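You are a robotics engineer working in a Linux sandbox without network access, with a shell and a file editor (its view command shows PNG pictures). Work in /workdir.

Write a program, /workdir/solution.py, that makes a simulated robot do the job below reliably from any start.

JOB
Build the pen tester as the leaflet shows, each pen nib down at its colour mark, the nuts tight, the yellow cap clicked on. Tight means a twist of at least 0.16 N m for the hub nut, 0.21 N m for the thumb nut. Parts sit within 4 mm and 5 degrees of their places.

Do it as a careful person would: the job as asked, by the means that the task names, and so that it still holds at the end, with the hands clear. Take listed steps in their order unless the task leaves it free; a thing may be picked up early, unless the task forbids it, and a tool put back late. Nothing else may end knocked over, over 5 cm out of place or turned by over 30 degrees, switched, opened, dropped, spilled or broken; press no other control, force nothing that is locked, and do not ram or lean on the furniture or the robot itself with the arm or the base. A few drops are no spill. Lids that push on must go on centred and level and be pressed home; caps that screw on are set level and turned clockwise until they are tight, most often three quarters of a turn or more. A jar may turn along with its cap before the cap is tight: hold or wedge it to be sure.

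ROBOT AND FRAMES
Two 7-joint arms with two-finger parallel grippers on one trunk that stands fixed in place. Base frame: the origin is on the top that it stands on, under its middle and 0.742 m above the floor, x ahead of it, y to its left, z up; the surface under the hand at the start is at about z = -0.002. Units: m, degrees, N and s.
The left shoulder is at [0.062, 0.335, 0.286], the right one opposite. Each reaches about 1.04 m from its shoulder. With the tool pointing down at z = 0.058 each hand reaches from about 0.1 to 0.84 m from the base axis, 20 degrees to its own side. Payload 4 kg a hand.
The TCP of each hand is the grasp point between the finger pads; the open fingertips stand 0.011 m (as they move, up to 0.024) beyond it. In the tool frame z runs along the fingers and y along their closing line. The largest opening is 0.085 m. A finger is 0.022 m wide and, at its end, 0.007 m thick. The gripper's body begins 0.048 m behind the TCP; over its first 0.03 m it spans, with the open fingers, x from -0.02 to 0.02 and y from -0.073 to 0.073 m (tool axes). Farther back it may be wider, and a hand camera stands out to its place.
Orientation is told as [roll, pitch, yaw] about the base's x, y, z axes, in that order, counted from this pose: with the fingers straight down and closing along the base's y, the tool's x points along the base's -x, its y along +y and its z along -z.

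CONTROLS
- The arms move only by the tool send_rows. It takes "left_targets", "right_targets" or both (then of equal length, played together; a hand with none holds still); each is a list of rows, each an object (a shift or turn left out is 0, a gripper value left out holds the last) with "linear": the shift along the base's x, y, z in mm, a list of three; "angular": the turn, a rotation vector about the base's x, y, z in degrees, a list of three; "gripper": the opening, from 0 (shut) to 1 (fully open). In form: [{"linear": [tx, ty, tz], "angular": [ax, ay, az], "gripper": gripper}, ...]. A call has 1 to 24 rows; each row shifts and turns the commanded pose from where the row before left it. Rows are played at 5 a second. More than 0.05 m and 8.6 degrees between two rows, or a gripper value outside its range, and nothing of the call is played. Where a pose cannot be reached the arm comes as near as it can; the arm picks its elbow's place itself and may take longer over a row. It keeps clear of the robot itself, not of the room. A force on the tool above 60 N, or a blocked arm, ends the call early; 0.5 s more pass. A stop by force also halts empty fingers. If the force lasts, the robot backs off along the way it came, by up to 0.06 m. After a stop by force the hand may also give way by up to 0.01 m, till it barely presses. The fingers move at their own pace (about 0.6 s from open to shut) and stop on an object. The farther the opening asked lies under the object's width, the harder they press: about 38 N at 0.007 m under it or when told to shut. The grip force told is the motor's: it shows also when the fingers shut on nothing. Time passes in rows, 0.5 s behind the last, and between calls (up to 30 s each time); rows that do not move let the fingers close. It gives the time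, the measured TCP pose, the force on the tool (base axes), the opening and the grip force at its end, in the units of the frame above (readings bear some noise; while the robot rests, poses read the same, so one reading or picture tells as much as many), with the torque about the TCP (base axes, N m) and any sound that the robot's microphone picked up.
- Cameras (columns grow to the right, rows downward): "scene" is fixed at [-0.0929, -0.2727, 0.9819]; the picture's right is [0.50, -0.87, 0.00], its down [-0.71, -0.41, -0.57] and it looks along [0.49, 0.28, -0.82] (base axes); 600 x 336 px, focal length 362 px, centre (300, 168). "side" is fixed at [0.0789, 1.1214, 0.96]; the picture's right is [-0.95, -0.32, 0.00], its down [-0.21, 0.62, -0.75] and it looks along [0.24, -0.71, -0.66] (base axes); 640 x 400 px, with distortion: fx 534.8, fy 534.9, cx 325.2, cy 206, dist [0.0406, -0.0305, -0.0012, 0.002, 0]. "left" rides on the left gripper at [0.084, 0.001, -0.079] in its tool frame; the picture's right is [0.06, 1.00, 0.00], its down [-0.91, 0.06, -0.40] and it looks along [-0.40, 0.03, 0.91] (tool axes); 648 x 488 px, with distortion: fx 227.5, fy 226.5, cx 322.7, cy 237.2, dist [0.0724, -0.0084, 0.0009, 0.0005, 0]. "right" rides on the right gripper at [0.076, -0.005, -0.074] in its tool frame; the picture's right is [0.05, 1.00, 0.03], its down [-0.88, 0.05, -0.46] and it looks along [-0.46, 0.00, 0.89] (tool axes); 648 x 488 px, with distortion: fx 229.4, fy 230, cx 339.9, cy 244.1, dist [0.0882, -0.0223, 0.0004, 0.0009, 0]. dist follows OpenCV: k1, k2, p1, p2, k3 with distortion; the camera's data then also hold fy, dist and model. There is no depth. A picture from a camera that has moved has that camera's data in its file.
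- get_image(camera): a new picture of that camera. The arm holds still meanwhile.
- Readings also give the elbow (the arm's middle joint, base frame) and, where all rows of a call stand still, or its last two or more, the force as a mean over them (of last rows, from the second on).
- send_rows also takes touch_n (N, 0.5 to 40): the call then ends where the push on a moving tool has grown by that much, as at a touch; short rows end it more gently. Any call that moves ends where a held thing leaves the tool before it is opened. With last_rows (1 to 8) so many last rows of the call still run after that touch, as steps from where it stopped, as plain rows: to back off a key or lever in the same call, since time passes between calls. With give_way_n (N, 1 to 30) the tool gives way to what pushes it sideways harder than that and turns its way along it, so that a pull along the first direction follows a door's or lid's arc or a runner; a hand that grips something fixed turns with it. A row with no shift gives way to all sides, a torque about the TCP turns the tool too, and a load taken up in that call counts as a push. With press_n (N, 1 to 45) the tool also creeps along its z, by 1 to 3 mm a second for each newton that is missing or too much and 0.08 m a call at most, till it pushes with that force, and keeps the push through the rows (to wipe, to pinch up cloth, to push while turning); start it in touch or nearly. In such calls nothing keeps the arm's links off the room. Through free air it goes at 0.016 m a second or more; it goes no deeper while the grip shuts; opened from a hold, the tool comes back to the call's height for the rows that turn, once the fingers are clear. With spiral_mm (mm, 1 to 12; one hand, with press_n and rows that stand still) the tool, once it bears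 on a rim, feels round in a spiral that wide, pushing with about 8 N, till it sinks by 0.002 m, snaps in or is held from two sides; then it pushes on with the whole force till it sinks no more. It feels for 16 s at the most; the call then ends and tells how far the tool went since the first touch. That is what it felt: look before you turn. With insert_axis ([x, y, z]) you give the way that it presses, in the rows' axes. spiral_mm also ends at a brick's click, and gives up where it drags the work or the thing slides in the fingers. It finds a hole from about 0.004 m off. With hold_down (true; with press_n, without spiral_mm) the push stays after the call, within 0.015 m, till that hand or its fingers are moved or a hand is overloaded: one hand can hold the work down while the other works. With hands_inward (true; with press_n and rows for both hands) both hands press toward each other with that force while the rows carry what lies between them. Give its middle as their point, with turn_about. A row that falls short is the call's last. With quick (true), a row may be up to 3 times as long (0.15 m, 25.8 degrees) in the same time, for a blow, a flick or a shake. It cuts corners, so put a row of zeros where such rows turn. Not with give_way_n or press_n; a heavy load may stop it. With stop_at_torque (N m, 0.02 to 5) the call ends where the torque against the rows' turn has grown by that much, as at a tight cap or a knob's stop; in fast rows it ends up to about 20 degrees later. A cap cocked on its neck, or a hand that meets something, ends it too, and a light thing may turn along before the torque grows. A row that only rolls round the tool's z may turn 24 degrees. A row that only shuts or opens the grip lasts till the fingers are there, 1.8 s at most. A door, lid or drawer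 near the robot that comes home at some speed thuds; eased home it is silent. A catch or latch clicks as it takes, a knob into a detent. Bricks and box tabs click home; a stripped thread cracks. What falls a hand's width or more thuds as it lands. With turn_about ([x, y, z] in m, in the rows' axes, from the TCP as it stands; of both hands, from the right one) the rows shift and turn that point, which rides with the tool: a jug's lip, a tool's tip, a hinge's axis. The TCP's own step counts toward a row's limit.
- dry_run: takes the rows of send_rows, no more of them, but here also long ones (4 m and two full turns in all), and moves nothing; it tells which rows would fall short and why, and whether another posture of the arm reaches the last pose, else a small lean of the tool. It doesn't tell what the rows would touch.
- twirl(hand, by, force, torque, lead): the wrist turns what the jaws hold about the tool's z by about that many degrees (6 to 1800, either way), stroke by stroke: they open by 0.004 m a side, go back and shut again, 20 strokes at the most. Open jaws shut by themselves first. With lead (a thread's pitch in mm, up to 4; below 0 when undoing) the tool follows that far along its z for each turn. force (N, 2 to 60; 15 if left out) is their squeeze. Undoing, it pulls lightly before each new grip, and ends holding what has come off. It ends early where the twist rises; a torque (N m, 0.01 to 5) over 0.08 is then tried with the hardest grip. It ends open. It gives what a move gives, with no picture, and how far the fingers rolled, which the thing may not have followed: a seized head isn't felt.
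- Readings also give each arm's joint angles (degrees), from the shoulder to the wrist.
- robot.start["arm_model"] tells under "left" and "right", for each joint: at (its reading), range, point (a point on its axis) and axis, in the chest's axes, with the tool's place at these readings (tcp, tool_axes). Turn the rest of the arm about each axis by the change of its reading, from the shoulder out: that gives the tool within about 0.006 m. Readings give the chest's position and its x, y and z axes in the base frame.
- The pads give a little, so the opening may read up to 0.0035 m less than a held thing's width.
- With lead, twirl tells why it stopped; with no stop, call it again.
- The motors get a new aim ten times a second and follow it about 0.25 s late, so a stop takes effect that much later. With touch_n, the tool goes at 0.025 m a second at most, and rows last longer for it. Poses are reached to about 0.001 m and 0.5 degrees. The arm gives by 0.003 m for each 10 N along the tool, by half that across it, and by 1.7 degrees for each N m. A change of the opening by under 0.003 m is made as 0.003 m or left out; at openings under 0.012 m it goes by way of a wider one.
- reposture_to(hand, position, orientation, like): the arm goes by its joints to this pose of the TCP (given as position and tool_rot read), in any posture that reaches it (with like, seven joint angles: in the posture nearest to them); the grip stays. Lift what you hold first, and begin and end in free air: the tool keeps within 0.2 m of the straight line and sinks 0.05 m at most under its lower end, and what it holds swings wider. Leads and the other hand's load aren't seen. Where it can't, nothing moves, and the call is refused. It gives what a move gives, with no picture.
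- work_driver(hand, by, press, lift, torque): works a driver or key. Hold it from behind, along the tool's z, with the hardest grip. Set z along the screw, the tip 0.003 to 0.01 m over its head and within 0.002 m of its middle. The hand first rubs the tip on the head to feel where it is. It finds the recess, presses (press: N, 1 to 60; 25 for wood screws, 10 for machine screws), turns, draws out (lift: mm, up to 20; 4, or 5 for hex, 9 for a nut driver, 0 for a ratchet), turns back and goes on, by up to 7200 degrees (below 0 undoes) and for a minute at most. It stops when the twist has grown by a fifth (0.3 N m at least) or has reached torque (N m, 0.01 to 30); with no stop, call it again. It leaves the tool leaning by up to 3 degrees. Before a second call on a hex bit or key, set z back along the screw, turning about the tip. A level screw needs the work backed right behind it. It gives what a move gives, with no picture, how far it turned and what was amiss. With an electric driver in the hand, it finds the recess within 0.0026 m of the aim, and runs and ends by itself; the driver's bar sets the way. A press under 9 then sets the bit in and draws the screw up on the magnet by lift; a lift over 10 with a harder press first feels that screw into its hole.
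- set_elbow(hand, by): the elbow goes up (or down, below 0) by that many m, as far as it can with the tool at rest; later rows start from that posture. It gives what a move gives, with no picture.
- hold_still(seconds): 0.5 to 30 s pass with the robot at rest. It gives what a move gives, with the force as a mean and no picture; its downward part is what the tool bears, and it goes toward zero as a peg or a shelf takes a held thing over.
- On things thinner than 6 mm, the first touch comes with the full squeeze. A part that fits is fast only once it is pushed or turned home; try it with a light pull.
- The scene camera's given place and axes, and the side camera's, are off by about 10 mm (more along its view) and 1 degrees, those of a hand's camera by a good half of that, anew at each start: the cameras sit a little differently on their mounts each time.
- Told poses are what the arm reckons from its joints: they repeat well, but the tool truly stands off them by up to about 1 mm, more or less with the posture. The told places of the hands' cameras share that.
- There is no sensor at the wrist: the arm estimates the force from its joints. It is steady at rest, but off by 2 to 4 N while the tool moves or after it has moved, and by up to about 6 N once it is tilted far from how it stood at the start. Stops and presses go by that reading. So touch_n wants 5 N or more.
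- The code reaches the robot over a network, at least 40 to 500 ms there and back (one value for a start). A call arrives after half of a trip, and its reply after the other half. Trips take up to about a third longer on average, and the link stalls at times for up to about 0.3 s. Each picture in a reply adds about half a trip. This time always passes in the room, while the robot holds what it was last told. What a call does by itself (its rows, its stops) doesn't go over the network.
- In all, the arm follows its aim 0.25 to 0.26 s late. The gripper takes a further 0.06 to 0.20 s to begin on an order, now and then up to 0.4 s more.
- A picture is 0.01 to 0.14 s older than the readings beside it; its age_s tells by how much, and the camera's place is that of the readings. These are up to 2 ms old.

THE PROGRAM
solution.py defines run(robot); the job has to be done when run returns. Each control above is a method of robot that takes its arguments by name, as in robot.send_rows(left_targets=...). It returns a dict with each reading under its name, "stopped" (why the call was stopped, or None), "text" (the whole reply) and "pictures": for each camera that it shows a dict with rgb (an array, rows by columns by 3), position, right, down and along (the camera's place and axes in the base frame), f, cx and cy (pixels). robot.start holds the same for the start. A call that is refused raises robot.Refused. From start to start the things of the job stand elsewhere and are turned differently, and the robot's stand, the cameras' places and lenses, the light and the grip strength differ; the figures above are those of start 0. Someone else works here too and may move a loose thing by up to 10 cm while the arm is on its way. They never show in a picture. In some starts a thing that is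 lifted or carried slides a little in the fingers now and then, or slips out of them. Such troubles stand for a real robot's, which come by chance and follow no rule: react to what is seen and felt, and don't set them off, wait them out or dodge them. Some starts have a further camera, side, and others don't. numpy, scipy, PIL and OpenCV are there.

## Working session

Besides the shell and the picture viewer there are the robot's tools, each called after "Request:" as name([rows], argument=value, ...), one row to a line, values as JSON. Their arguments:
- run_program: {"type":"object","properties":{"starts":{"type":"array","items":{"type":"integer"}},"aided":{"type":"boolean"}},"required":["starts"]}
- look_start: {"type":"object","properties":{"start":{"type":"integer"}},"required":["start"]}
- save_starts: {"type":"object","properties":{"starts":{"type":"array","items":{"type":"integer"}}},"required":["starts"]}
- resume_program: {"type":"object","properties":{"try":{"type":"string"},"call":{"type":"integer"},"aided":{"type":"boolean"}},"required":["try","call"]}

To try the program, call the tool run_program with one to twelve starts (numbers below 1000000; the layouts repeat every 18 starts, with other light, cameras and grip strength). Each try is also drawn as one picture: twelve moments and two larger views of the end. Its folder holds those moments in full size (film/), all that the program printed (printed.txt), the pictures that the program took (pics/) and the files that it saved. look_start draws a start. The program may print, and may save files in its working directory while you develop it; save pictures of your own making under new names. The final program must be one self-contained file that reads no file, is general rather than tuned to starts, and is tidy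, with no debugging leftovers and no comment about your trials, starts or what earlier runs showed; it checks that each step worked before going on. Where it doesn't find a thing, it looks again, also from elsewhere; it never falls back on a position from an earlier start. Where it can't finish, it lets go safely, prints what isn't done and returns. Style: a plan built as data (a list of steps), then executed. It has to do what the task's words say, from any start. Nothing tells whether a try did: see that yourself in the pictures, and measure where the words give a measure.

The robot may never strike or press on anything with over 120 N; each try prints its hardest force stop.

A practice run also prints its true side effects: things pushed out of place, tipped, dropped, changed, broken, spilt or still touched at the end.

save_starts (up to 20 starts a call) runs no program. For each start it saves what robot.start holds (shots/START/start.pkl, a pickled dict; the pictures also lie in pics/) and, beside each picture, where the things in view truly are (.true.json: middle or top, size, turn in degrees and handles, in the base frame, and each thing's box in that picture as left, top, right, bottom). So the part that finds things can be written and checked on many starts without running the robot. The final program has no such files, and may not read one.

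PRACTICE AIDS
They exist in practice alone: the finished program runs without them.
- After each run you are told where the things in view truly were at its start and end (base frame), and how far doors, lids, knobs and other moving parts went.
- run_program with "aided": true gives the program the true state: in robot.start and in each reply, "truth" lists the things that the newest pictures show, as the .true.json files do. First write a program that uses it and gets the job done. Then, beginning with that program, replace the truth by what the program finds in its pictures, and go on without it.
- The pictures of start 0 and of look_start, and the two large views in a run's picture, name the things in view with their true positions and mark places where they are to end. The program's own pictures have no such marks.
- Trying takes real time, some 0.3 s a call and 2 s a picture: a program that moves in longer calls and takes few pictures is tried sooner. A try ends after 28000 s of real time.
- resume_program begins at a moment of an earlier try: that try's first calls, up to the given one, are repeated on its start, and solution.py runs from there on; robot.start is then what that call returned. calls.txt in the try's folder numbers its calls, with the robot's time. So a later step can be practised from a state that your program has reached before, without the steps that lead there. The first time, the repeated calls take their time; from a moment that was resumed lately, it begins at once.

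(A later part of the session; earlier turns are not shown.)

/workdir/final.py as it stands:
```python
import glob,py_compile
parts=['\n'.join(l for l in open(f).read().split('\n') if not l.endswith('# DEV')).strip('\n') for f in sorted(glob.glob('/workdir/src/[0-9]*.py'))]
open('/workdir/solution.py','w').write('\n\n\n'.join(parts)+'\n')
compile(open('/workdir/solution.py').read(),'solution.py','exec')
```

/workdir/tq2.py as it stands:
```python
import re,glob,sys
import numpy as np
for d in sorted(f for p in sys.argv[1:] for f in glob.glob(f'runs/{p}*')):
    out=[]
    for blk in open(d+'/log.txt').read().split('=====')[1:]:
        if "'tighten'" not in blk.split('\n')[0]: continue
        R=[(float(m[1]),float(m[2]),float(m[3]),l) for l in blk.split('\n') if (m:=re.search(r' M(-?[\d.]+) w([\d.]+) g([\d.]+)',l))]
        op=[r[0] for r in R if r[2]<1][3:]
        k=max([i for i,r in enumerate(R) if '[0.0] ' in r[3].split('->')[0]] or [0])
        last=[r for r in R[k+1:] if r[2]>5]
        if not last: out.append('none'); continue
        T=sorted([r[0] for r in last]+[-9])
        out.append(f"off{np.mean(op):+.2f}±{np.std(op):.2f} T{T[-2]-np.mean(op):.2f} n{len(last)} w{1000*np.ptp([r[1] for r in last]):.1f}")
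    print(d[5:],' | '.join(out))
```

View /workdir/view/a.png

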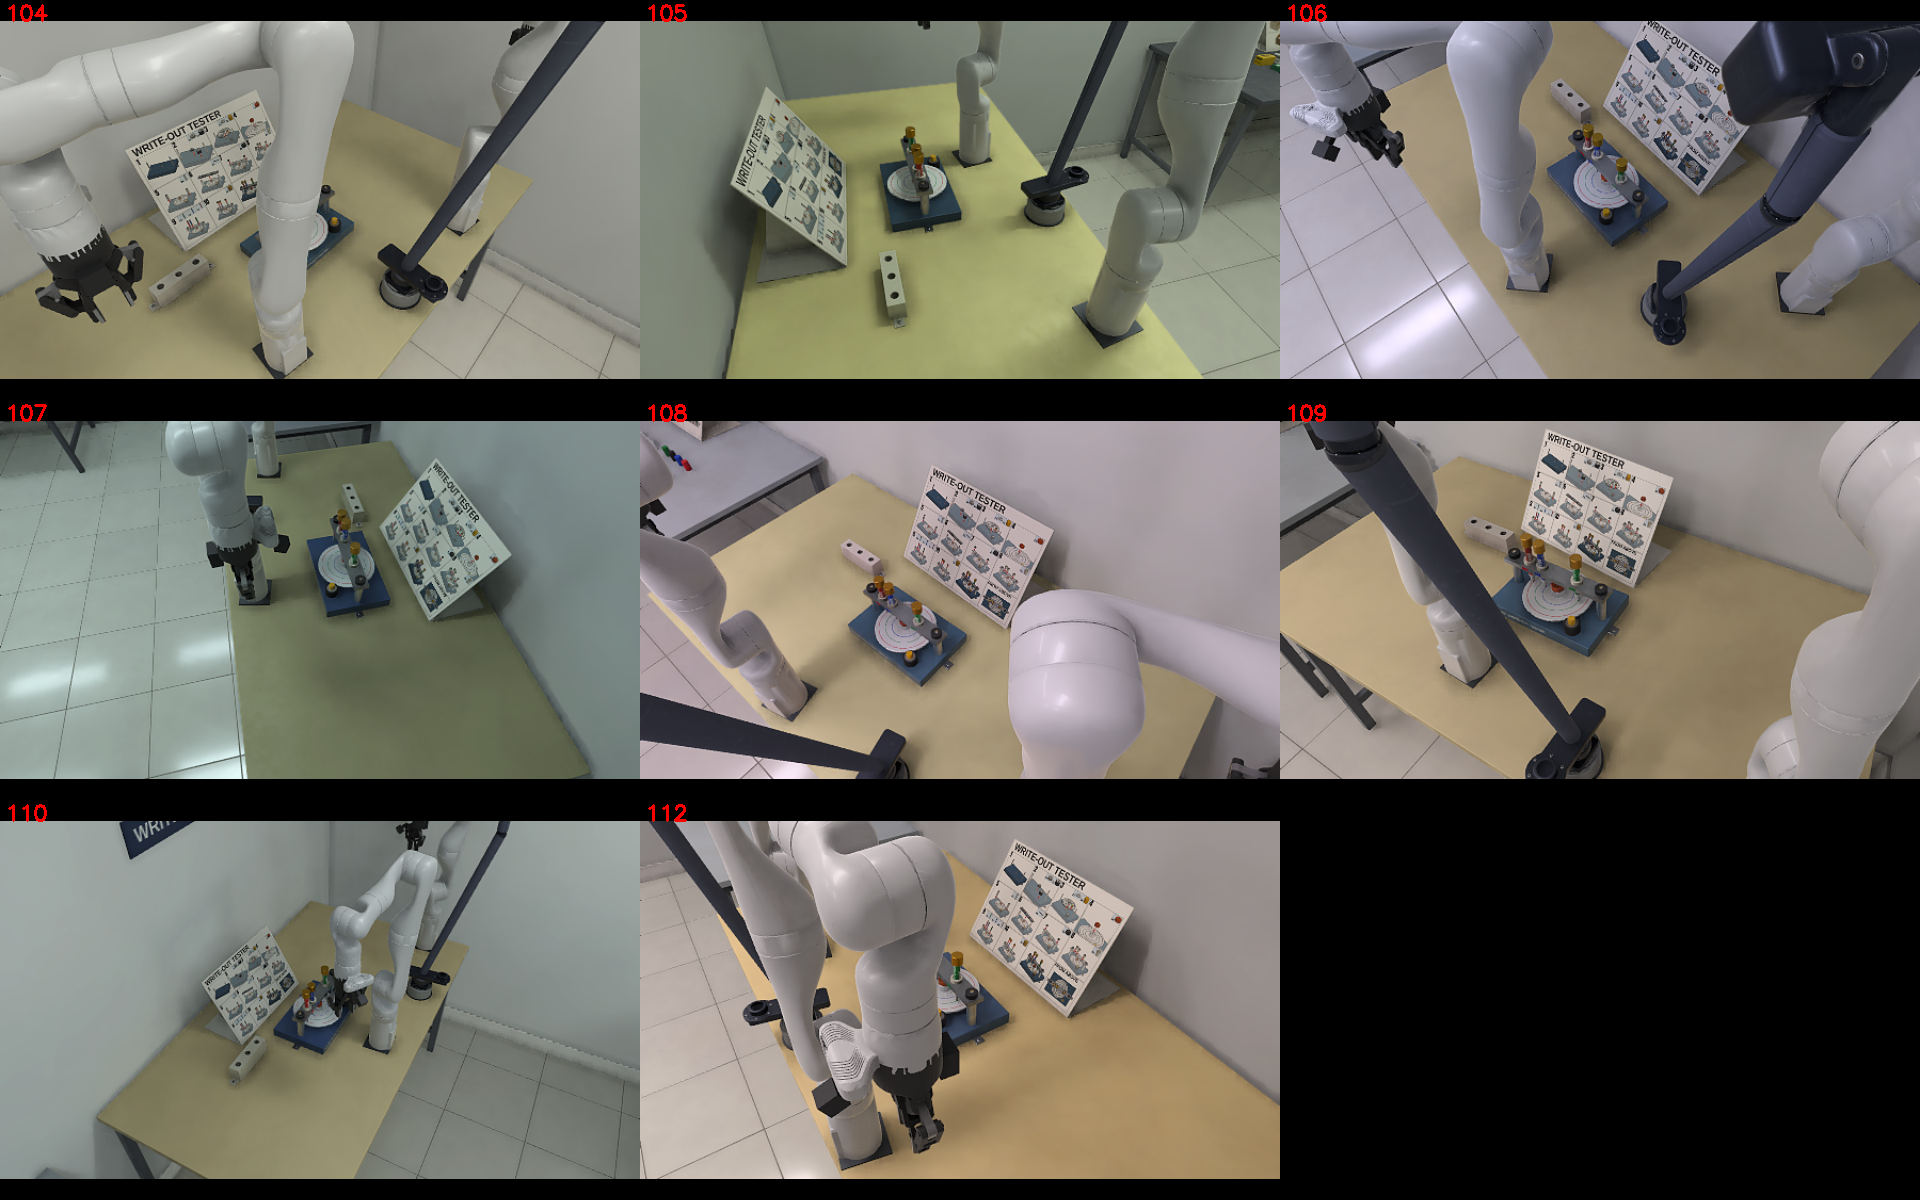

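Request:
run_program(starts=[111,1060,1061,1050,1051,1052,1053,1054,1055], aided=true)

```text
start 111: the program ran to its end; ended at 1653 s after 809 calls; force stops 0; side effects: none; picture: runs/034_start111/film.png
truly, at the start (base frame, m): drive wheel middle [0.324, 0.025, 0.01], turned -153.0 degrees; thrust bearing middle [0.39, -0.021, 0.003], turned -128.0 degrees; test plate middle [0.229, 0.521, 0.009], turned 43.0 degrees; pillar middle [0.448, 0.015, 0.037], turned 69.0 degrees; pillar middle [0.288, 0.063, 0.037], turned 157.0 degrees; pen bridge middle [0.168, 0.008, 0.003], turned -94.0 degrees; guide bush middle [0.497, 0.674, 0.015], turned -78.0 degrees; test pen middle [0.458, 0.57, 0.076], turned -92.0 degrees; pen weight middle [0.163, 0.213, 0.009], turned 79.0 degrees; guide bush middle [0.306, 0.804, 0.015], turned -106.0 degrees; test pen middle [0.455, 0.511, 0.076], turned -92.0 degrees; pen weight middle [-0.002, 0.104, 0.009], turned 150.0 degrees; guide bush middle [0.306, -0.228, 0.015], turned 48.0 degrees; test pen middle [0.46, 0.629, 0.076], turned -92.0 degrees; pen weight middle [0.055, 0.6, 0.009], turned 101.0 degrees; shaft cap middle [0.476, 0.191, 0.005], turned 130.0 degrees
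truly, at the end (base frame, m): drive wheel middle [0.248, 0.166, 0.048], turned -113.0 degrees; thrust bearing middle [0.327, 0.256, 0.041], turned -149.0 degrees; test plate middle [0.327, 0.256, 0.06], turned -27.0 degrees; pillar middle [0.322, 0.121, 0.075], turned 86.0 degrees; pillar middle [0.333, 0.39, 0.075], turned -150.0 degrees; pen bridge middle [0.327, 0.255, 0.121], turned -93.0 degrees; guide bush middle [0.324, 0.192, 0.12], turned 55.0 degrees; test pen middle [0.332, 0.339, 0.128], turned -136.0 degrees; pen weight middle [0.323, 0.194, 0.199], turned 37.0 degrees; guide bush middle [0.331, 0.339, 0.12], turned -134.0 degrees; test pen middle [0.33, 0.298, 0.128], turned -100.0 degrees; pen weight middle [0.332, 0.298, 0.199], turned 7.0 degrees; guide bush middle [0.33, 0.298, 0.12], turned 69.0 degrees; test pen middle [0.324, 0.192, 0.128], turned 172.0 degrees; pen weight middle [0.333, 0.34, 0.199], turned 80.0 degrees; shaft cap middle [0.248, 0.166, 0.072], turned 138.0 degrees
#131 fit wheel at the shaft: the wheel is no longer where it was
#545 fit bush at the green mark: the bush slipped out of the fingers
BUILT
real 1635 cpu 98

start 1060: the program ran to its end; ended at 1881 s after 1008 calls; force stops 0; side effects: none; picture: runs/034_start1060/film.png
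truly, at the start (base frame, m): drive wheel middle [0.36, 0.43, 0.006], turned 51.0 degrees; thrust bearing middle [0.135, -0.048, -0.001], turned -10.0 degrees; test plate middle [0.504, 0.65, 0.005], turned 104.0 degrees; pillar middle [0.145, -0.266, 0.03], turned 141.0 degrees; pillar middle [0.334, 0.0, 0.03], turned 13.0 degrees; pen bridge middle [-0.034, 0.107, -0.001], turned 50.0 degrees; guide bush middle [0.073, 0.057, 0.006], turned -125.0 degrees; test pen middle [0.635, 0.296, 0.065], turned -137.0 degrees; pen weight middle [0.24, -0.041, 0.005], turned 163.0 degrees; guide bush middle [0.631, 0.419, 0.01], turned 108.0 degrees; test pen middle [0.595, 0.259, 0.065], turned -137.0 degrees; pen weight middle [0.702, 0.279, 0.005], turned 149.0 degrees; guide bush middle [0.176, -0.089, 0.01], turned -150.0 degrees; test pen middle [0.674, 0.333, 0.065], turned -137.0 degrees; pen weight middle [0.204, 0.248, 0.005], turned 55.0 degrees; hub nut middle [0.253, -0.216, 0.0], turned 146.0 degrees
truly, at the end (base frame, m): drive wheel middle [0.214, 0.154, 0.04], turned -6.0 degrees; thrust bearing middle [0.322, 0.162, 0.033], turned 3.0 degrees; test plate middle [0.322, 0.162, 0.051], turned -33.0 degrees; pillar middle [0.233, 0.078, 0.064], turned 44.0 degrees; pillar middle [0.412, 0.246, 0.064], turned 46.0 degrees; pen bridge middle [0.322, 0.162, 0.107], turned -137.0 degrees; guide bush middle [0.378, 0.214, 0.106], turned -67.0 degrees; test pen middle [0.378, 0.214, 0.113], turned -156.0 degrees; pen weight middle [0.351, 0.187, 0.178], turned 167.0 degrees; guide bush middle [0.351, 0.188, 0.106], turned 32.0 degrees; test pen middle [0.351, 0.188, 0.113], turned -134.0 degrees; pen weight middle [0.377, 0.215, 0.178], turned 71.0 degrees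; guide bush middle [0.28, 0.122, 0.106], turned -157.0 degrees; test pen middle [0.281, 0.122, 0.113], turned 167.0 degrees; pen weight middle [0.282, 0.122, 0.178], turned 28.0 degrees; hub nut middle [0.322, 0.162, 0.07], turned -163.0 degrees
#200 fit cap at the shaft: the cap is the other way round
#265 fit hub nut at the spindle: there is no clear way for the arm
#735 fit bush at the green mark: the bush is no longer where it was
BUILT
real 1940 cpu 190

start 1061: the program ran to its end; ended at 1544 s after 682 calls; force stops 0; side effects: none; picture: runs/034_start1061/film.png
truly, at the start (base frame, m): drive wheel middle [0.523, -0.32, 0.005], turned 169.0 degrees; thrust bearing middle [0.555, -0.75, -0.003], turned -165.0 degrees; test plate middle [0.261, 0.138, 0.004], turned -162.0 degrees; pillar middle [0.535, -0.579, 0.031], turned 167.0 degrees; pillar middle [0.369, -0.806, 0.031], turned -45.0 degrees; pen bridge middle [0.19, -0.681, -0.003], turned -124.0 degrees; guide bush middle [0.202, -0.158, 0.009], turned 91.0 degrees; test pen middle [0.417, 0.082, 0.069], turned -78.0 degrees; pen weight middle [0.128, 0.012, 0.004], turned -71.0 degrees; guide bush middle [0.175, -0.32, 0.009], turned 64.0 degrees; test pen middle [0.43, 0.025, 0.069], turned -78.0 degrees; pen weight middle [0.416, -0.666, 0.004], turned 20.0 degrees; guide bush middle [0.496, -0.157, 0.009], turned -153.0 degrees; test pen middle [0.404, 0.14, 0.069], turned -78.0 degrees; pen weight middle [0.156, -0.406, 0.004], turned -61.0 degrees; shaft cap middle [0.207, -0.239, -0.001], turned -95.0 degrees
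truly, at the end (base frame, m): drive wheel middle [0.319, -0.36, 0.042], turned -179.0 degrees; thrust bearing middle [0.373, -0.255, 0.035], turned -163.0 degrees; test plate middle [0.372, -0.255, 0.054], turned 88.0 degrees; pillar middle [0.344, -0.125, 0.068], turned -161.0 degrees; pillar middle [0.401, -0.384, 0.068], turned -13.0 degrees; pen bridge middle [0.373, -0.254, 0.114], turned -78.0 degrees; guide bush middle [0.364, -0.213, 0.113], turned 85.0 degrees; test pen middle [0.355, -0.173, 0.121], turned -137.0 degrees; pen weight middle [0.366, -0.213, 0.192], turned 41.0 degrees; guide bush middle [0.355, -0.173, 0.113], turned 36.0 degrees; test pen middle [0.364, -0.213, 0.121], turned -126.0 degrees; pen weight middle [0.357, -0.174, 0.192], turned 24.0 degrees; guide bush middle [0.386, -0.315, 0.113], turned 170.0 degrees; test pen middle [0.387, -0.316, 0.121], turned -126.0 degrees; pen weight middle [0.388, -0.315, 0.192], turned 1.0 degrees; shaft cap middle [0.319, -0.36, 0.065], turned -123.0 degrees
#126 fit plate at the spindle: the plate is no longer where it was
BUILT
real 1562 cpu 75

start 1050: the program ran to its end; ended at 1869 s after 843 calls; force stops 0; side effects: none; picture: runs/034_start1050/film.png
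truly, at the start (base frame, m): drive wheel middle [0.541, -0.032, 0.008], turned -72.0 degrees; thrust bearing middle [0.453, -0.158, 0.001], turned -9.0 degrees; test plate middle [0.07, 0.523, 0.007], turned 6.0 degrees; pillar middle [0.359, -0.099, 0.032], turned 14.0 degrees; pillar middle [0.409, -0.247, 0.032], turned 112.0 degrees; pen bridge middle [0.156, 0.01, 0.001], turned -108.0 degrees; guide bush middle [0.277, 0.057, 0.012], turned 48.0 degrees; test pen middle [0.502, 0.587, 0.066], turned -95.0 degrees; pen weight middle [0.37, 0.739, 0.007], turned 127.0 degrees; guide bush middle [0.295, 0.669, 0.012], turned 115.0 degrees; test pen middle [0.497, 0.534, 0.066], turned -95.0 degrees; pen weight middle [0.454, 0.103, 0.007], turned 115.0 degrees; guide bush middle [0.224, 0.386, 0.012], turned -180.0 degrees; test pen middle [0.507, 0.639, 0.066], turned -95.0 degrees; pen weight middle [0.363, -0.206, 0.007], turned -94.0 degrees; shaft cap middle [0.265, 0.422, 0.003], turned 93.0 degrees
truly, at the end (base frame, m): drive wheel middle [0.282, 0.204, 0.042], turned -67.0 degrees; thrust bearing middle [0.357, 0.28, 0.035], turned 36.0 degrees; test plate middle [0.357, 0.279, 0.052], turned -79.0 degrees; pillar middle [0.368, 0.398, 0.065], turned 99.0 degrees; pillar middle [0.346, 0.16, 0.065], turned 166.0 degrees; pen bridge middle [0.357, 0.279, 0.107], turned -95.0 degrees; guide bush middle [0.361, 0.317, 0.106], turned 72.0 degrees; test pen middle [0.364, 0.353, 0.112], turned 71.0 degrees; pen weight middle [0.362, 0.315, 0.176], turned 92.0 degrees; guide bush middle [0.364, 0.353, 0.106], turned 118.0 degrees; test pen middle [0.361, 0.317, 0.112], turned -101.0 degrees; pen weight middle [0.352, 0.221, 0.176], turned 101.0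 degrees; guide bush middle [0.352, 0.223, 0.106], turned 166.0 degrees; test pen middle [0.352, 0.222, 0.112], turned -99.0 degrees; pen weight middle [0.364, 0.352, 0.176], turned -21.0 degrees; shaft cap middle [0.283, 0.204, 0.063], turned 30.0 degrees
#696 fit red pen at the red mark: the pen slipped out of the fingers
BUILT
real 1867 cpu 194

start 1051: the program ran to its end; ended at 1566 s after 871 calls; force stops 0; side effects: none; picture: runs/034_start1051/film.png
truly, at the start (base frame, m): drive wheel middle [0.468, 0.088, 0.013], turned 165.0 degrees; thrust bearing middle [0.206, -0.445, 0.005], turned -178.0 degrees; test plate middle [0.26, 0.309, 0.012], turned 93.0 degrees; pillar middle [0.516, -0.18, 0.038], turned 33.0 degrees; pillar middle [0.426, -0.202, 0.038], turned -30.0 degrees; pen bridge middle [0.095, -0.205, 0.005], turned -12.0 degrees; guide bush middle [0.461, 0.161, 0.017], turned 136.0 degrees; test pen middle [0.447, 0.354, 0.076], turned -92.0 degrees; pen weight middle [0.581, 0.382, 0.012], turned -114.0 degrees; guide bush middle [0.08, 0.509, 0.017], turned -129.0 degrees; test pen middle [0.445, 0.296, 0.076], turned -92.0 degrees; pen weight middle [0.464, -0.099, 0.012], turned 49.0 degrees; guide bush middle [0.105, 0.017, 0.017], turned -124.0 degrees; test pen middle [0.449, 0.411, 0.076], turned -92.0 degrees; pen weight middle [0.426, -0.454, 0.012], turned 159.0 degrees; shaft cap middle [0.402, -0.303, 0.007], turned 154.0 degrees
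truly, at the end (base frame, m): drive wheel middle [0.248, -0.049, 0.049], turned -166.0 degrees; thrust bearing middle [0.323, 0.039, 0.042], turned -117.0 degrees; test plate middle [0.323, 0.039, 0.061], turned -10.0 degrees; pillar middle [0.32, -0.092, 0.075], turned -26.0 degrees; pillar middle [0.327, 0.169, 0.075], turned 31.0 degrees; pen bridge middle [0.323, 0.039, 0.12], turned -92.0 degrees; guide bush middle [0.322, -0.023, 0.119], turned 84.0 degrees; test pen middle [0.325, 0.121, 0.126], turned -95.0 degrees; pen weight middle [0.321, 0.08, 0.195], turned -126.0 degrees; guide bush middle [0.326, 0.12, 0.119], turned 63.0 degrees; test pen middle [0.324, 0.08, 0.126], turned -153.0 degrees; pen weight middle [0.323, -0.023, 0.195], turned 85.0 degrees; guide bush middle [0.324, 0.08, 0.119], turned -119.0 degrees; test pen middle [0.322, -0.023, 0.126], turned -126.0 degrees; pen weight middle [0.326, 0.122, 0.195], turned 93.0 degrees; shaft cap middle [0.248, -0.049, 0.072], turned -118.0 degrees
#151 fit plate at the spindle: the plate is no longer where it was
#227 fit hub nut at the spindle: the hub nut slipped out of the fingers
#758 fit weight at the green mark: the weight slipped out of the fingers
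#822 fit weight at the red mark: the weight slipped out of the fingers
#839 fit weight at the red mark: the weight slipped out of the fingers
BUILT
real 1686 cpu 138

start 1052: the program ran to its end; ended at 1750 s after 807 calls; force stops 0; side effects: none; picture: runs/034_start1052/film.png
truly, at the start (base frame, m): drive wheel middle [0.172, 0.766, 0.008], turned -82.0 degrees; thrust bearing middle [0.495, 0.062, 0.001], turned -91.0 degrees; test plate middle [0.095, 0.584, 0.007], turned -142.0 degrees; pillar middle [0.319, -0.04, 0.033], turned -81.0 degrees; pillar middle [0.399, -0.147, 0.033], turned 150.0 degrees; pen bridge middle [0.22, -0.019, 0.001], turned -79.0 degrees; guide bush middle [0.287, 0.65, 0.012], turned -166.0 degrees; test pen middle [0.364, 0.633, 0.07], turned -84.0 degrees; pen weight middle [0.253, 0.098, 0.007], turned 93.0 degrees; guide bush middle [0.292, 0.488, 0.012], turned 163.0 degrees; test pen middle [0.373, 0.577, 0.07], turned -84.0 degrees; pen weight middle [0.167, 0.16, 0.007], turned -164.0 degrees; guide bush middle [0.06, -0.07, 0.012], turned -142.0 degrees; test pen middle [0.358, 0.689, 0.07], turned -84.0 degrees; pen weight middle [0.358, 0.078, 0.007], turned -124.0 degrees; shaft cap middle [0.118, -0.013, 0.003], turned 54.0 degrees
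truly, at the end (base frame, m): drive wheel middle [0.22, 0.209, 0.043], turned 94.0 degrees; thrust bearing middle [0.282, 0.303, 0.036], turned -65.0 degrees; test plate middle [0.283, 0.303, 0.055], turned 131.0 degrees; pillar middle [0.27, 0.43, 0.068], turned -45.0 degrees; pillar middle [0.295, 0.177, 0.068], turned -134.0 degrees; pen bridge middle [0.283, 0.303, 0.113], turned -85.0 degrees; guide bush middle [0.279, 0.344, 0.112], turned 91.0 degrees; test pen middle [0.276, 0.383, 0.119], turned -140.0 degrees; pen weight middle [0.28, 0.345, 0.187], turned 48.0 degrees; guide bush middle [0.288, 0.243, 0.112], turned 97.0 degrees; test pen middle [0.279, 0.344, 0.119], turned -110.0 degrees; pen weight middle [0.286, 0.243, 0.187], turned 152.0 degrees; guide bush middle [0.276, 0.382, 0.112], turned 13.0 degrees; test pen middle [0.288, 0.243, 0.119], turned 160.0 degrees; pen weight middle [0.277, 0.383, 0.187], turned -18.0 degrees; shaft cap middle [0.22, 0.209, 0.066], turned 55.0 degrees
#219 fit cap at the shaft: there is no clear way for the arm
#240 fit cap at the shaft: the cap is the other way round
BUILT
real 1731 cpu 136

start 1053: the program ran to its end; ended at 1394 s after 694 calls; force stops 0; side effects: none; picture: runs/034_start1053/film.png
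truly, at the start (base frame, m): drive wheel middle [0.797, 0.64, 0.01], turned 153.0 degrees; thrust bearing middle [0.19, -0.053, 0.003], turned 109.0 degrees; test plate middle [0.482, 0.53, 0.009], turned -16.0 degrees; pillar middle [0.295, -0.064, 0.036], turned 121.0 degrees; pillar middle [0.336, -0.239, 0.036], turned -125.0 degrees; pen bridge middle [0.219, 0.186, 0.003], turned -126.0 degrees; guide bush middle [0.37, 0.042, 0.015], turned -19.0 degrees; test pen middle [0.765, 0.362, 0.074], turned -136.0 degrees; pen weight middle [0.41, -0.021, 0.009], turned -76.0 degrees; guide bush middle [0.217, -0.121, 0.015], turned -147.0 degrees; test pen middle [0.724, 0.322, 0.074], turned -136.0 degrees; pen weight middle [0.28, -0.008, 0.009], turned 169.0 degrees; guide bush middle [0.797, 0.491, 0.015], turned -84.0 degrees; test pen middle [0.807, 0.403, 0.074], turned -136.0 degrees; pen weight middle [0.109, -0.165, 0.009], turned 161.0 degrees; shaft cap middle [0.633, 0.41, 0.005], turned 136.0 degrees
truly, at the end (base frame, m): drive wheel middle [0.339, 0.213, 0.047], turned -3.0 degrees; thrust bearing middle [0.456, 0.223, 0.04], turned -147.0 degrees; test plate middle [0.455, 0.223, 0.059], turned -32.0 degrees; pillar middle [0.55, 0.315, 0.073], turned 166.0 degrees; pillar middle [0.361, 0.132, 0.073], turned -83.0 degrees; pen bridge middle [0.455, 0.223, 0.118], turned -136.0 degrees; guide bush middle [0.411, 0.18, 0.117], turned 15.0 degrees; test pen middle [0.514, 0.28, 0.124], turned -89.0 degrees; pen weight middle [0.409, 0.18, 0.195], turned -32.0 degrees; guide bush middle [0.485, 0.252, 0.117], turned -73.0 degrees; test pen middle [0.485, 0.253, 0.124], turned -174.0 degrees; pen weight middle [0.486, 0.254, 0.195], turned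 -178.0 degrees; guide bush middle [0.514, 0.28, 0.117], turned 156.0 degrees; test pen middle [0.41, 0.18, 0.124], turned -112.0 degrees; pen weight middle [0.514, 0.277, 0.194], turned -164.0 degrees; shaft cap middle [0.339, 0.213, 0.07], turned 100.0 degrees
#147 fit plate at the spindle: the plate is no longer where it was
BUILT
real 1496 cpu 78

start 1054: the program ran to its end; ended at 1431 s after 754 calls; force stops 0; side effects: none; picture: runs/034_start1054/film.png
truly, at the start (base frame, m): drive wheel middle [0.184, 0.382, 0.009], turned 140.0 degrees; thrust bearing middle [0.439, -0.316, 0.002], turned 172.0 degrees; test plate middle [0.241, 0.208, 0.008], turned 117.0 degrees; pillar middle [0.398, -0.374, 0.032], turned -135.0 degrees; pillar middle [0.399, -0.281, 0.032], turned 113.0 degrees; pen bridge middle [0.134, -0.537, 0.002], turned 105.0 degrees; guide bush middle [0.259, -0.34, 0.013], turned 168.0 degrees; test pen middle [0.447, 0.225, 0.066], turned -91.0 degrees; pen weight middle [0.332, -0.444, 0.008], turned -113.0 degrees; guide bush middle [0.188, 0.004, 0.013], turned -176.0 degrees; test pen middle [0.446, 0.173, 0.066], turned -91.0 degrees; pen weight middle [0.613, 0.271, 0.008], turned -101.0 degrees; guide bush middle [0.315, 0.352, 0.013], turned -95.0 degrees; test pen middle [0.448, 0.279, 0.066], turned -91.0 degrees; pen weight middle [0.468, -0.009, 0.008], turned -117.0 degrees; shaft cap middle [0.335, -0.364, 0.004], turned -125.0 degrees
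truly, at the end (base frame, m): drive wheel middle [0.258, -0.17, 0.042], turned 179.0 degrees; test plate middle [0.325, -0.091, 0.052], turned 54.0 degrees; pillar middle [0.323, -0.208, 0.065], turned -116.0 degrees; pillar middle [0.328, 0.026, 0.065], turned 132.0 degrees; pen bridge middle [0.326, -0.091, 0.105], turned -91.0 degrees; guide bush middle [0.327, -0.053, 0.104], turned 125.0 degrees; test pen middle [0.327, -0.017, 0.111], turned -147.0 degrees; pen weight middle [0.328, -0.051, 0.173], turned -30.0 degrees; guide bush middle [0.324, -0.146, 0.104], turned 135.0 degrees; test pen middle [0.327, -0.053, 0.111], turned -116.0 degrees; pen weight middle [0.326, -0.017, 0.173], turned 167.0 degrees; guide bush middle [0.328, -0.018, 0.104], turned 174.0 degrees; test pen middle [0.324, -0.146, 0.111], turned -113.0 degrees; pen weight middle [0.322, -0.147, 0.173], turned -159.0 degrees; shaft cap middle [0.258, -0.17, 0.062], turned -96.0 degrees; hub nut middle [0.326, -0.091, 0.07], turned 131.0 degrees
BUILT
real 1453 cpu 76

start 1055: the program ran to its end; ended at 1826 s after 786 calls; force stops 0; side effects: none; picture: runs/034_start1055/film.png
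truly, at the start (base frame, m): drive wheel middle [0.175, -0.184, 0.009], turned 165.0 degrees; thrust bearing middle [0.208, -0.551, 0.002], turned -46.0 degrees; test plate middle [0.176, 0.131, 0.008], turned -88.0 degrees; pillar middle [0.617, -0.396, 0.035], turned -64.0 degrees; pillar middle [0.369, -0.641, 0.035], turned 135.0 degrees; pen bridge middle [0.283, -0.505, 0.002], turned -81.0 degrees; guide bush middle [0.347, -0.362, 0.013], turned 119.0 degrees; test pen middle [0.425, 0.17, 0.074], turned -82.0 degrees; pen weight middle [0.467, -0.525, 0.008], turned 39.0 degrees; guide bush middle [0.125, -0.036, 0.013], turned 10.0 degrees; test pen middle [0.432, 0.112, 0.074], turned -82.0 degrees; pen weight middle [0.169, -0.293, 0.008], turned -28.0 degrees; guide bush middle [0.308, 0.327, 0.013], turned -91.0 degrees; test pen middle [0.417, 0.228, 0.074], turned -82.0 degrees; pen weight middle [0.343, 0.07, 0.008], turned 3.0 degrees; shaft cap middle [0.403, -0.341, 0.004], turned -29.0 degrees
truly, at the end (base frame, m): drive wheel middle [0.288, -0.262, 0.046], turned -158.0 degrees; test plate middle [0.351, -0.162, 0.058], turned -87.0 degrees; pillar middle [0.333, -0.03, 0.073], turned -36.0 degrees; pillar middle [0.368, -0.293, 0.073], turned 152.0 degrees; pen bridge middle [0.351, -0.161, 0.119], turned -83.0 degrees; guide bush middle [0.359, -0.224, 0.118], turned 135.0 degrees; test pen middle [0.34, -0.079, 0.125], turned -66.0 degrees; pen weight middle [0.338, -0.079, 0.196], turned 46.0 degrees; guide bush middle [0.346, -0.119, 0.118], turned -7.0 degrees; test pen middle [0.346, -0.119, 0.125], turned -84.0 degrees; pen weight middle [0.348, -0.12, 0.196], turned 58.0 degrees; guide bush middle [0.34, -0.079, 0.118],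 turned -145.0 degrees; test pen middle [0.358, -0.225, 0.125], turned -86.0 degrees; pen weight middle [0.358, -0.225, 0.196], turned -39.0 degrees; shaft cap middle [0.289, -0.262, 0.07], turned 29.0 degrees; hub nut middle [0.351, -0.162, 0.079], turned 152.0 degrees
BUILT
real 1748 cpu 79
```

```bash
cd /workdir && python3 fin3.py $(cd runs; ls -d 034_*) 2>&1 | tail -10; python3 tq2.py 034 2>&1 | tail -9; grep -c "snap" runs/034_*/log.txt; grep -h "   cap \[" runs/034_*/log.txt; df -h /workdir | tail -1; python3 final.py; grep -c "DEV\|truth" solution.py
```

```text
034 1050 base 0.9 bri  0.6,-0.0 |  0.3, 0.3  2.3, 0.5 |  0.7, 0.3  2.6, 1.5 |  1.0,-0.1  2.0,-0.0 max 3.0
034 1051 base 0.1 bri -0.1,-0.3 |  0.3, 0.4  0.3, 1.4 |  0.7,-0.4  0.8,-3.4 |  0.3, 0.5 -1.7, 0.4 max 3.5
034 1052 base 0.6 bri  0.4, 0.4 |  0.4,-0.4  0.2,-2.4 |  0.1, 0.4 -0.8, 1.5 |  0.8, 1.1 -0.1, 2.2 max 2.4
034 1053 base 0.5 bri  0.3,-0.0 | -0.1, 0.3  1.3,-1.1 |  0.6, 0.0 -1.5,-0.7 |  0.3, 0.0  2.3, 2.2 max 3.2
034 1054 base 0.1 bri  0.2, 0.6 | -0.2,-0.1  0.9,-2.1 | -0.3, 0.7 -2.3, 1.6 |  0.3, 0.9 -0.6,-1.2 max 2.8
034 1055 base 0.5 bri -0.4, 0.5 |  0.2, 0.2  1.0,-0.9 | -0.0, 1.0  1.2, 2.8 |  0.1, 0.2 -0.2,-1.8 max 3.1
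034 1060 base 0.7 bri  0.4,-0.4 |  0.3,-0.0 -1.1, 1.4 |  0.9, 0.5  1.6, 1.2 |  0.8, 0.0  0.9,-1.4 max 2.0
034 1061 base 1.1 bri -0.4, 0.8 | -1.0, 0.5 -0.5, 2.5 |  0.3, 0.7  0.7, 2.6 | -0.2, 0.4  1.2, 2.1 max 2.7
034  111 base 0.5 bri  1.0,-0.3 |  0.2,-0.7 -1.8,-1.7 |  1.2, 0.9  1.1, 2.9 |  1.3, 0.2  0.3, 2.2 max 3.1
[1.6 2.2 3.1 3.3 3.5]
034_start1050 off-0.00±0.07 T0.44 n7 w0.7 | off-0.01±0.06 T0.44 n3 w0.3 | off-0.00±0.05 T0.42 n10 w1.1
034_start1051 off+0.03±0.08 T0.49 n2 w0.5 | off+0.02±0.08 T0.40 n20 w0.8 | off+0.06±0.11 T0.43 n7 w0.8
034_start1052 off+0.03±0.06 T0.46 n2 w0.5 | off-0.07±0.06 T0.55 n2 w0.0 | off-0.04±0.05 T0.47 n4 w0.3
034_start1053 off+0.04±0.08 T0.45 n2 w0.0 | off+0.03±0.06 T0.45 n2 w0.0 | off+0.01±0.04 T0.47 n2 w0.4
034_start1054 off+0.11±0.07 T0.48 n8 w0.8 | off+0.09±0.06 T0.47 n7 w0.8 | off+0.16±0.11 T0.43 n7 w0.8
034_start1055 off+0.02±0.05 T0.63 n6 w1.0 | off+0.21±0.09 T0.53 n6 w0.8 | off+0.10±0.04 T0.54 n2 w0.0
034_start1060 off-0.08±0.07 T0.45 n2 w0.4 | off-0.05±0.06 T0.42 n20 w0.8 | off-0.02±0.07 T0.28 n20 w0.8
034_start1061 off+0.09±0.06 T0.49 n2 w0.6 | off+0.10±0.10 T0.48 n6 w0.9 | off+0.09±0.08 T0.49 n3 w0.6
034_start111 off-0.09±0.05 T0.45 n4 w0.6 | off-0.14±0.10 T0.39 n20 w1.2 | off-0.14±0.09 T0.46 n2 w0.6
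runs/034_start1050/log.txt:1
runs/034_start1051/log.txt:1
runs/034_start1052/log.txt:1
runs/034_start1053/log.txt:1
runs/034_start1054/log.txt:1
runs/034_start1055/log.txt:1
runs/034_start1060/log.txt:1
runs/034_start1061/log.txt:1
runs/034_start111/log.txt:1
   cap [ 0.  -0.2 -1.2]
   cap [ 0.  -1.2]
   cap [ 0.  -1.3]
   cap [ 0.  -0.2 -1.1]
   cap [ 0.  -1.2]
   cap [ 0.  -0.7 -1.6]
   cap [ 0.  -0.6 -1.2]
   cap [ 0.  -1.3]
   cap [ 0.  -0.3 -1.2]
/dev/vda        252G   16G   66G  20% /
0
```

```bash
cd /workdir && ls runs | tail -3 && python3 final.py && grep -c "DEV\|truth" solution.py; md5sum solution.py; wc -l solution.py; tail -14 solution.py
```

```text
034_start1060
034_start1061
034_start111
0
17e2d66bbadb2fc81f19a2542cae88bf  solution.py
2159 solution.py


def describe(step):
    return " ".join(filter(None, (step.action.replace("_", " "), step.part, step.place and f"at the {step.place}")))


def run(robot):
    builder = Builder(robot)
    for number, step in enumerate(PLAN):
        if not builder.carry_out(step):
            builder.carry_out(PLAN[-1])
            print("Not done: " + "; ".join(map(describe, PLAN[number:-1] or [step])))
            return
    print("The pen tester is built.")
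```

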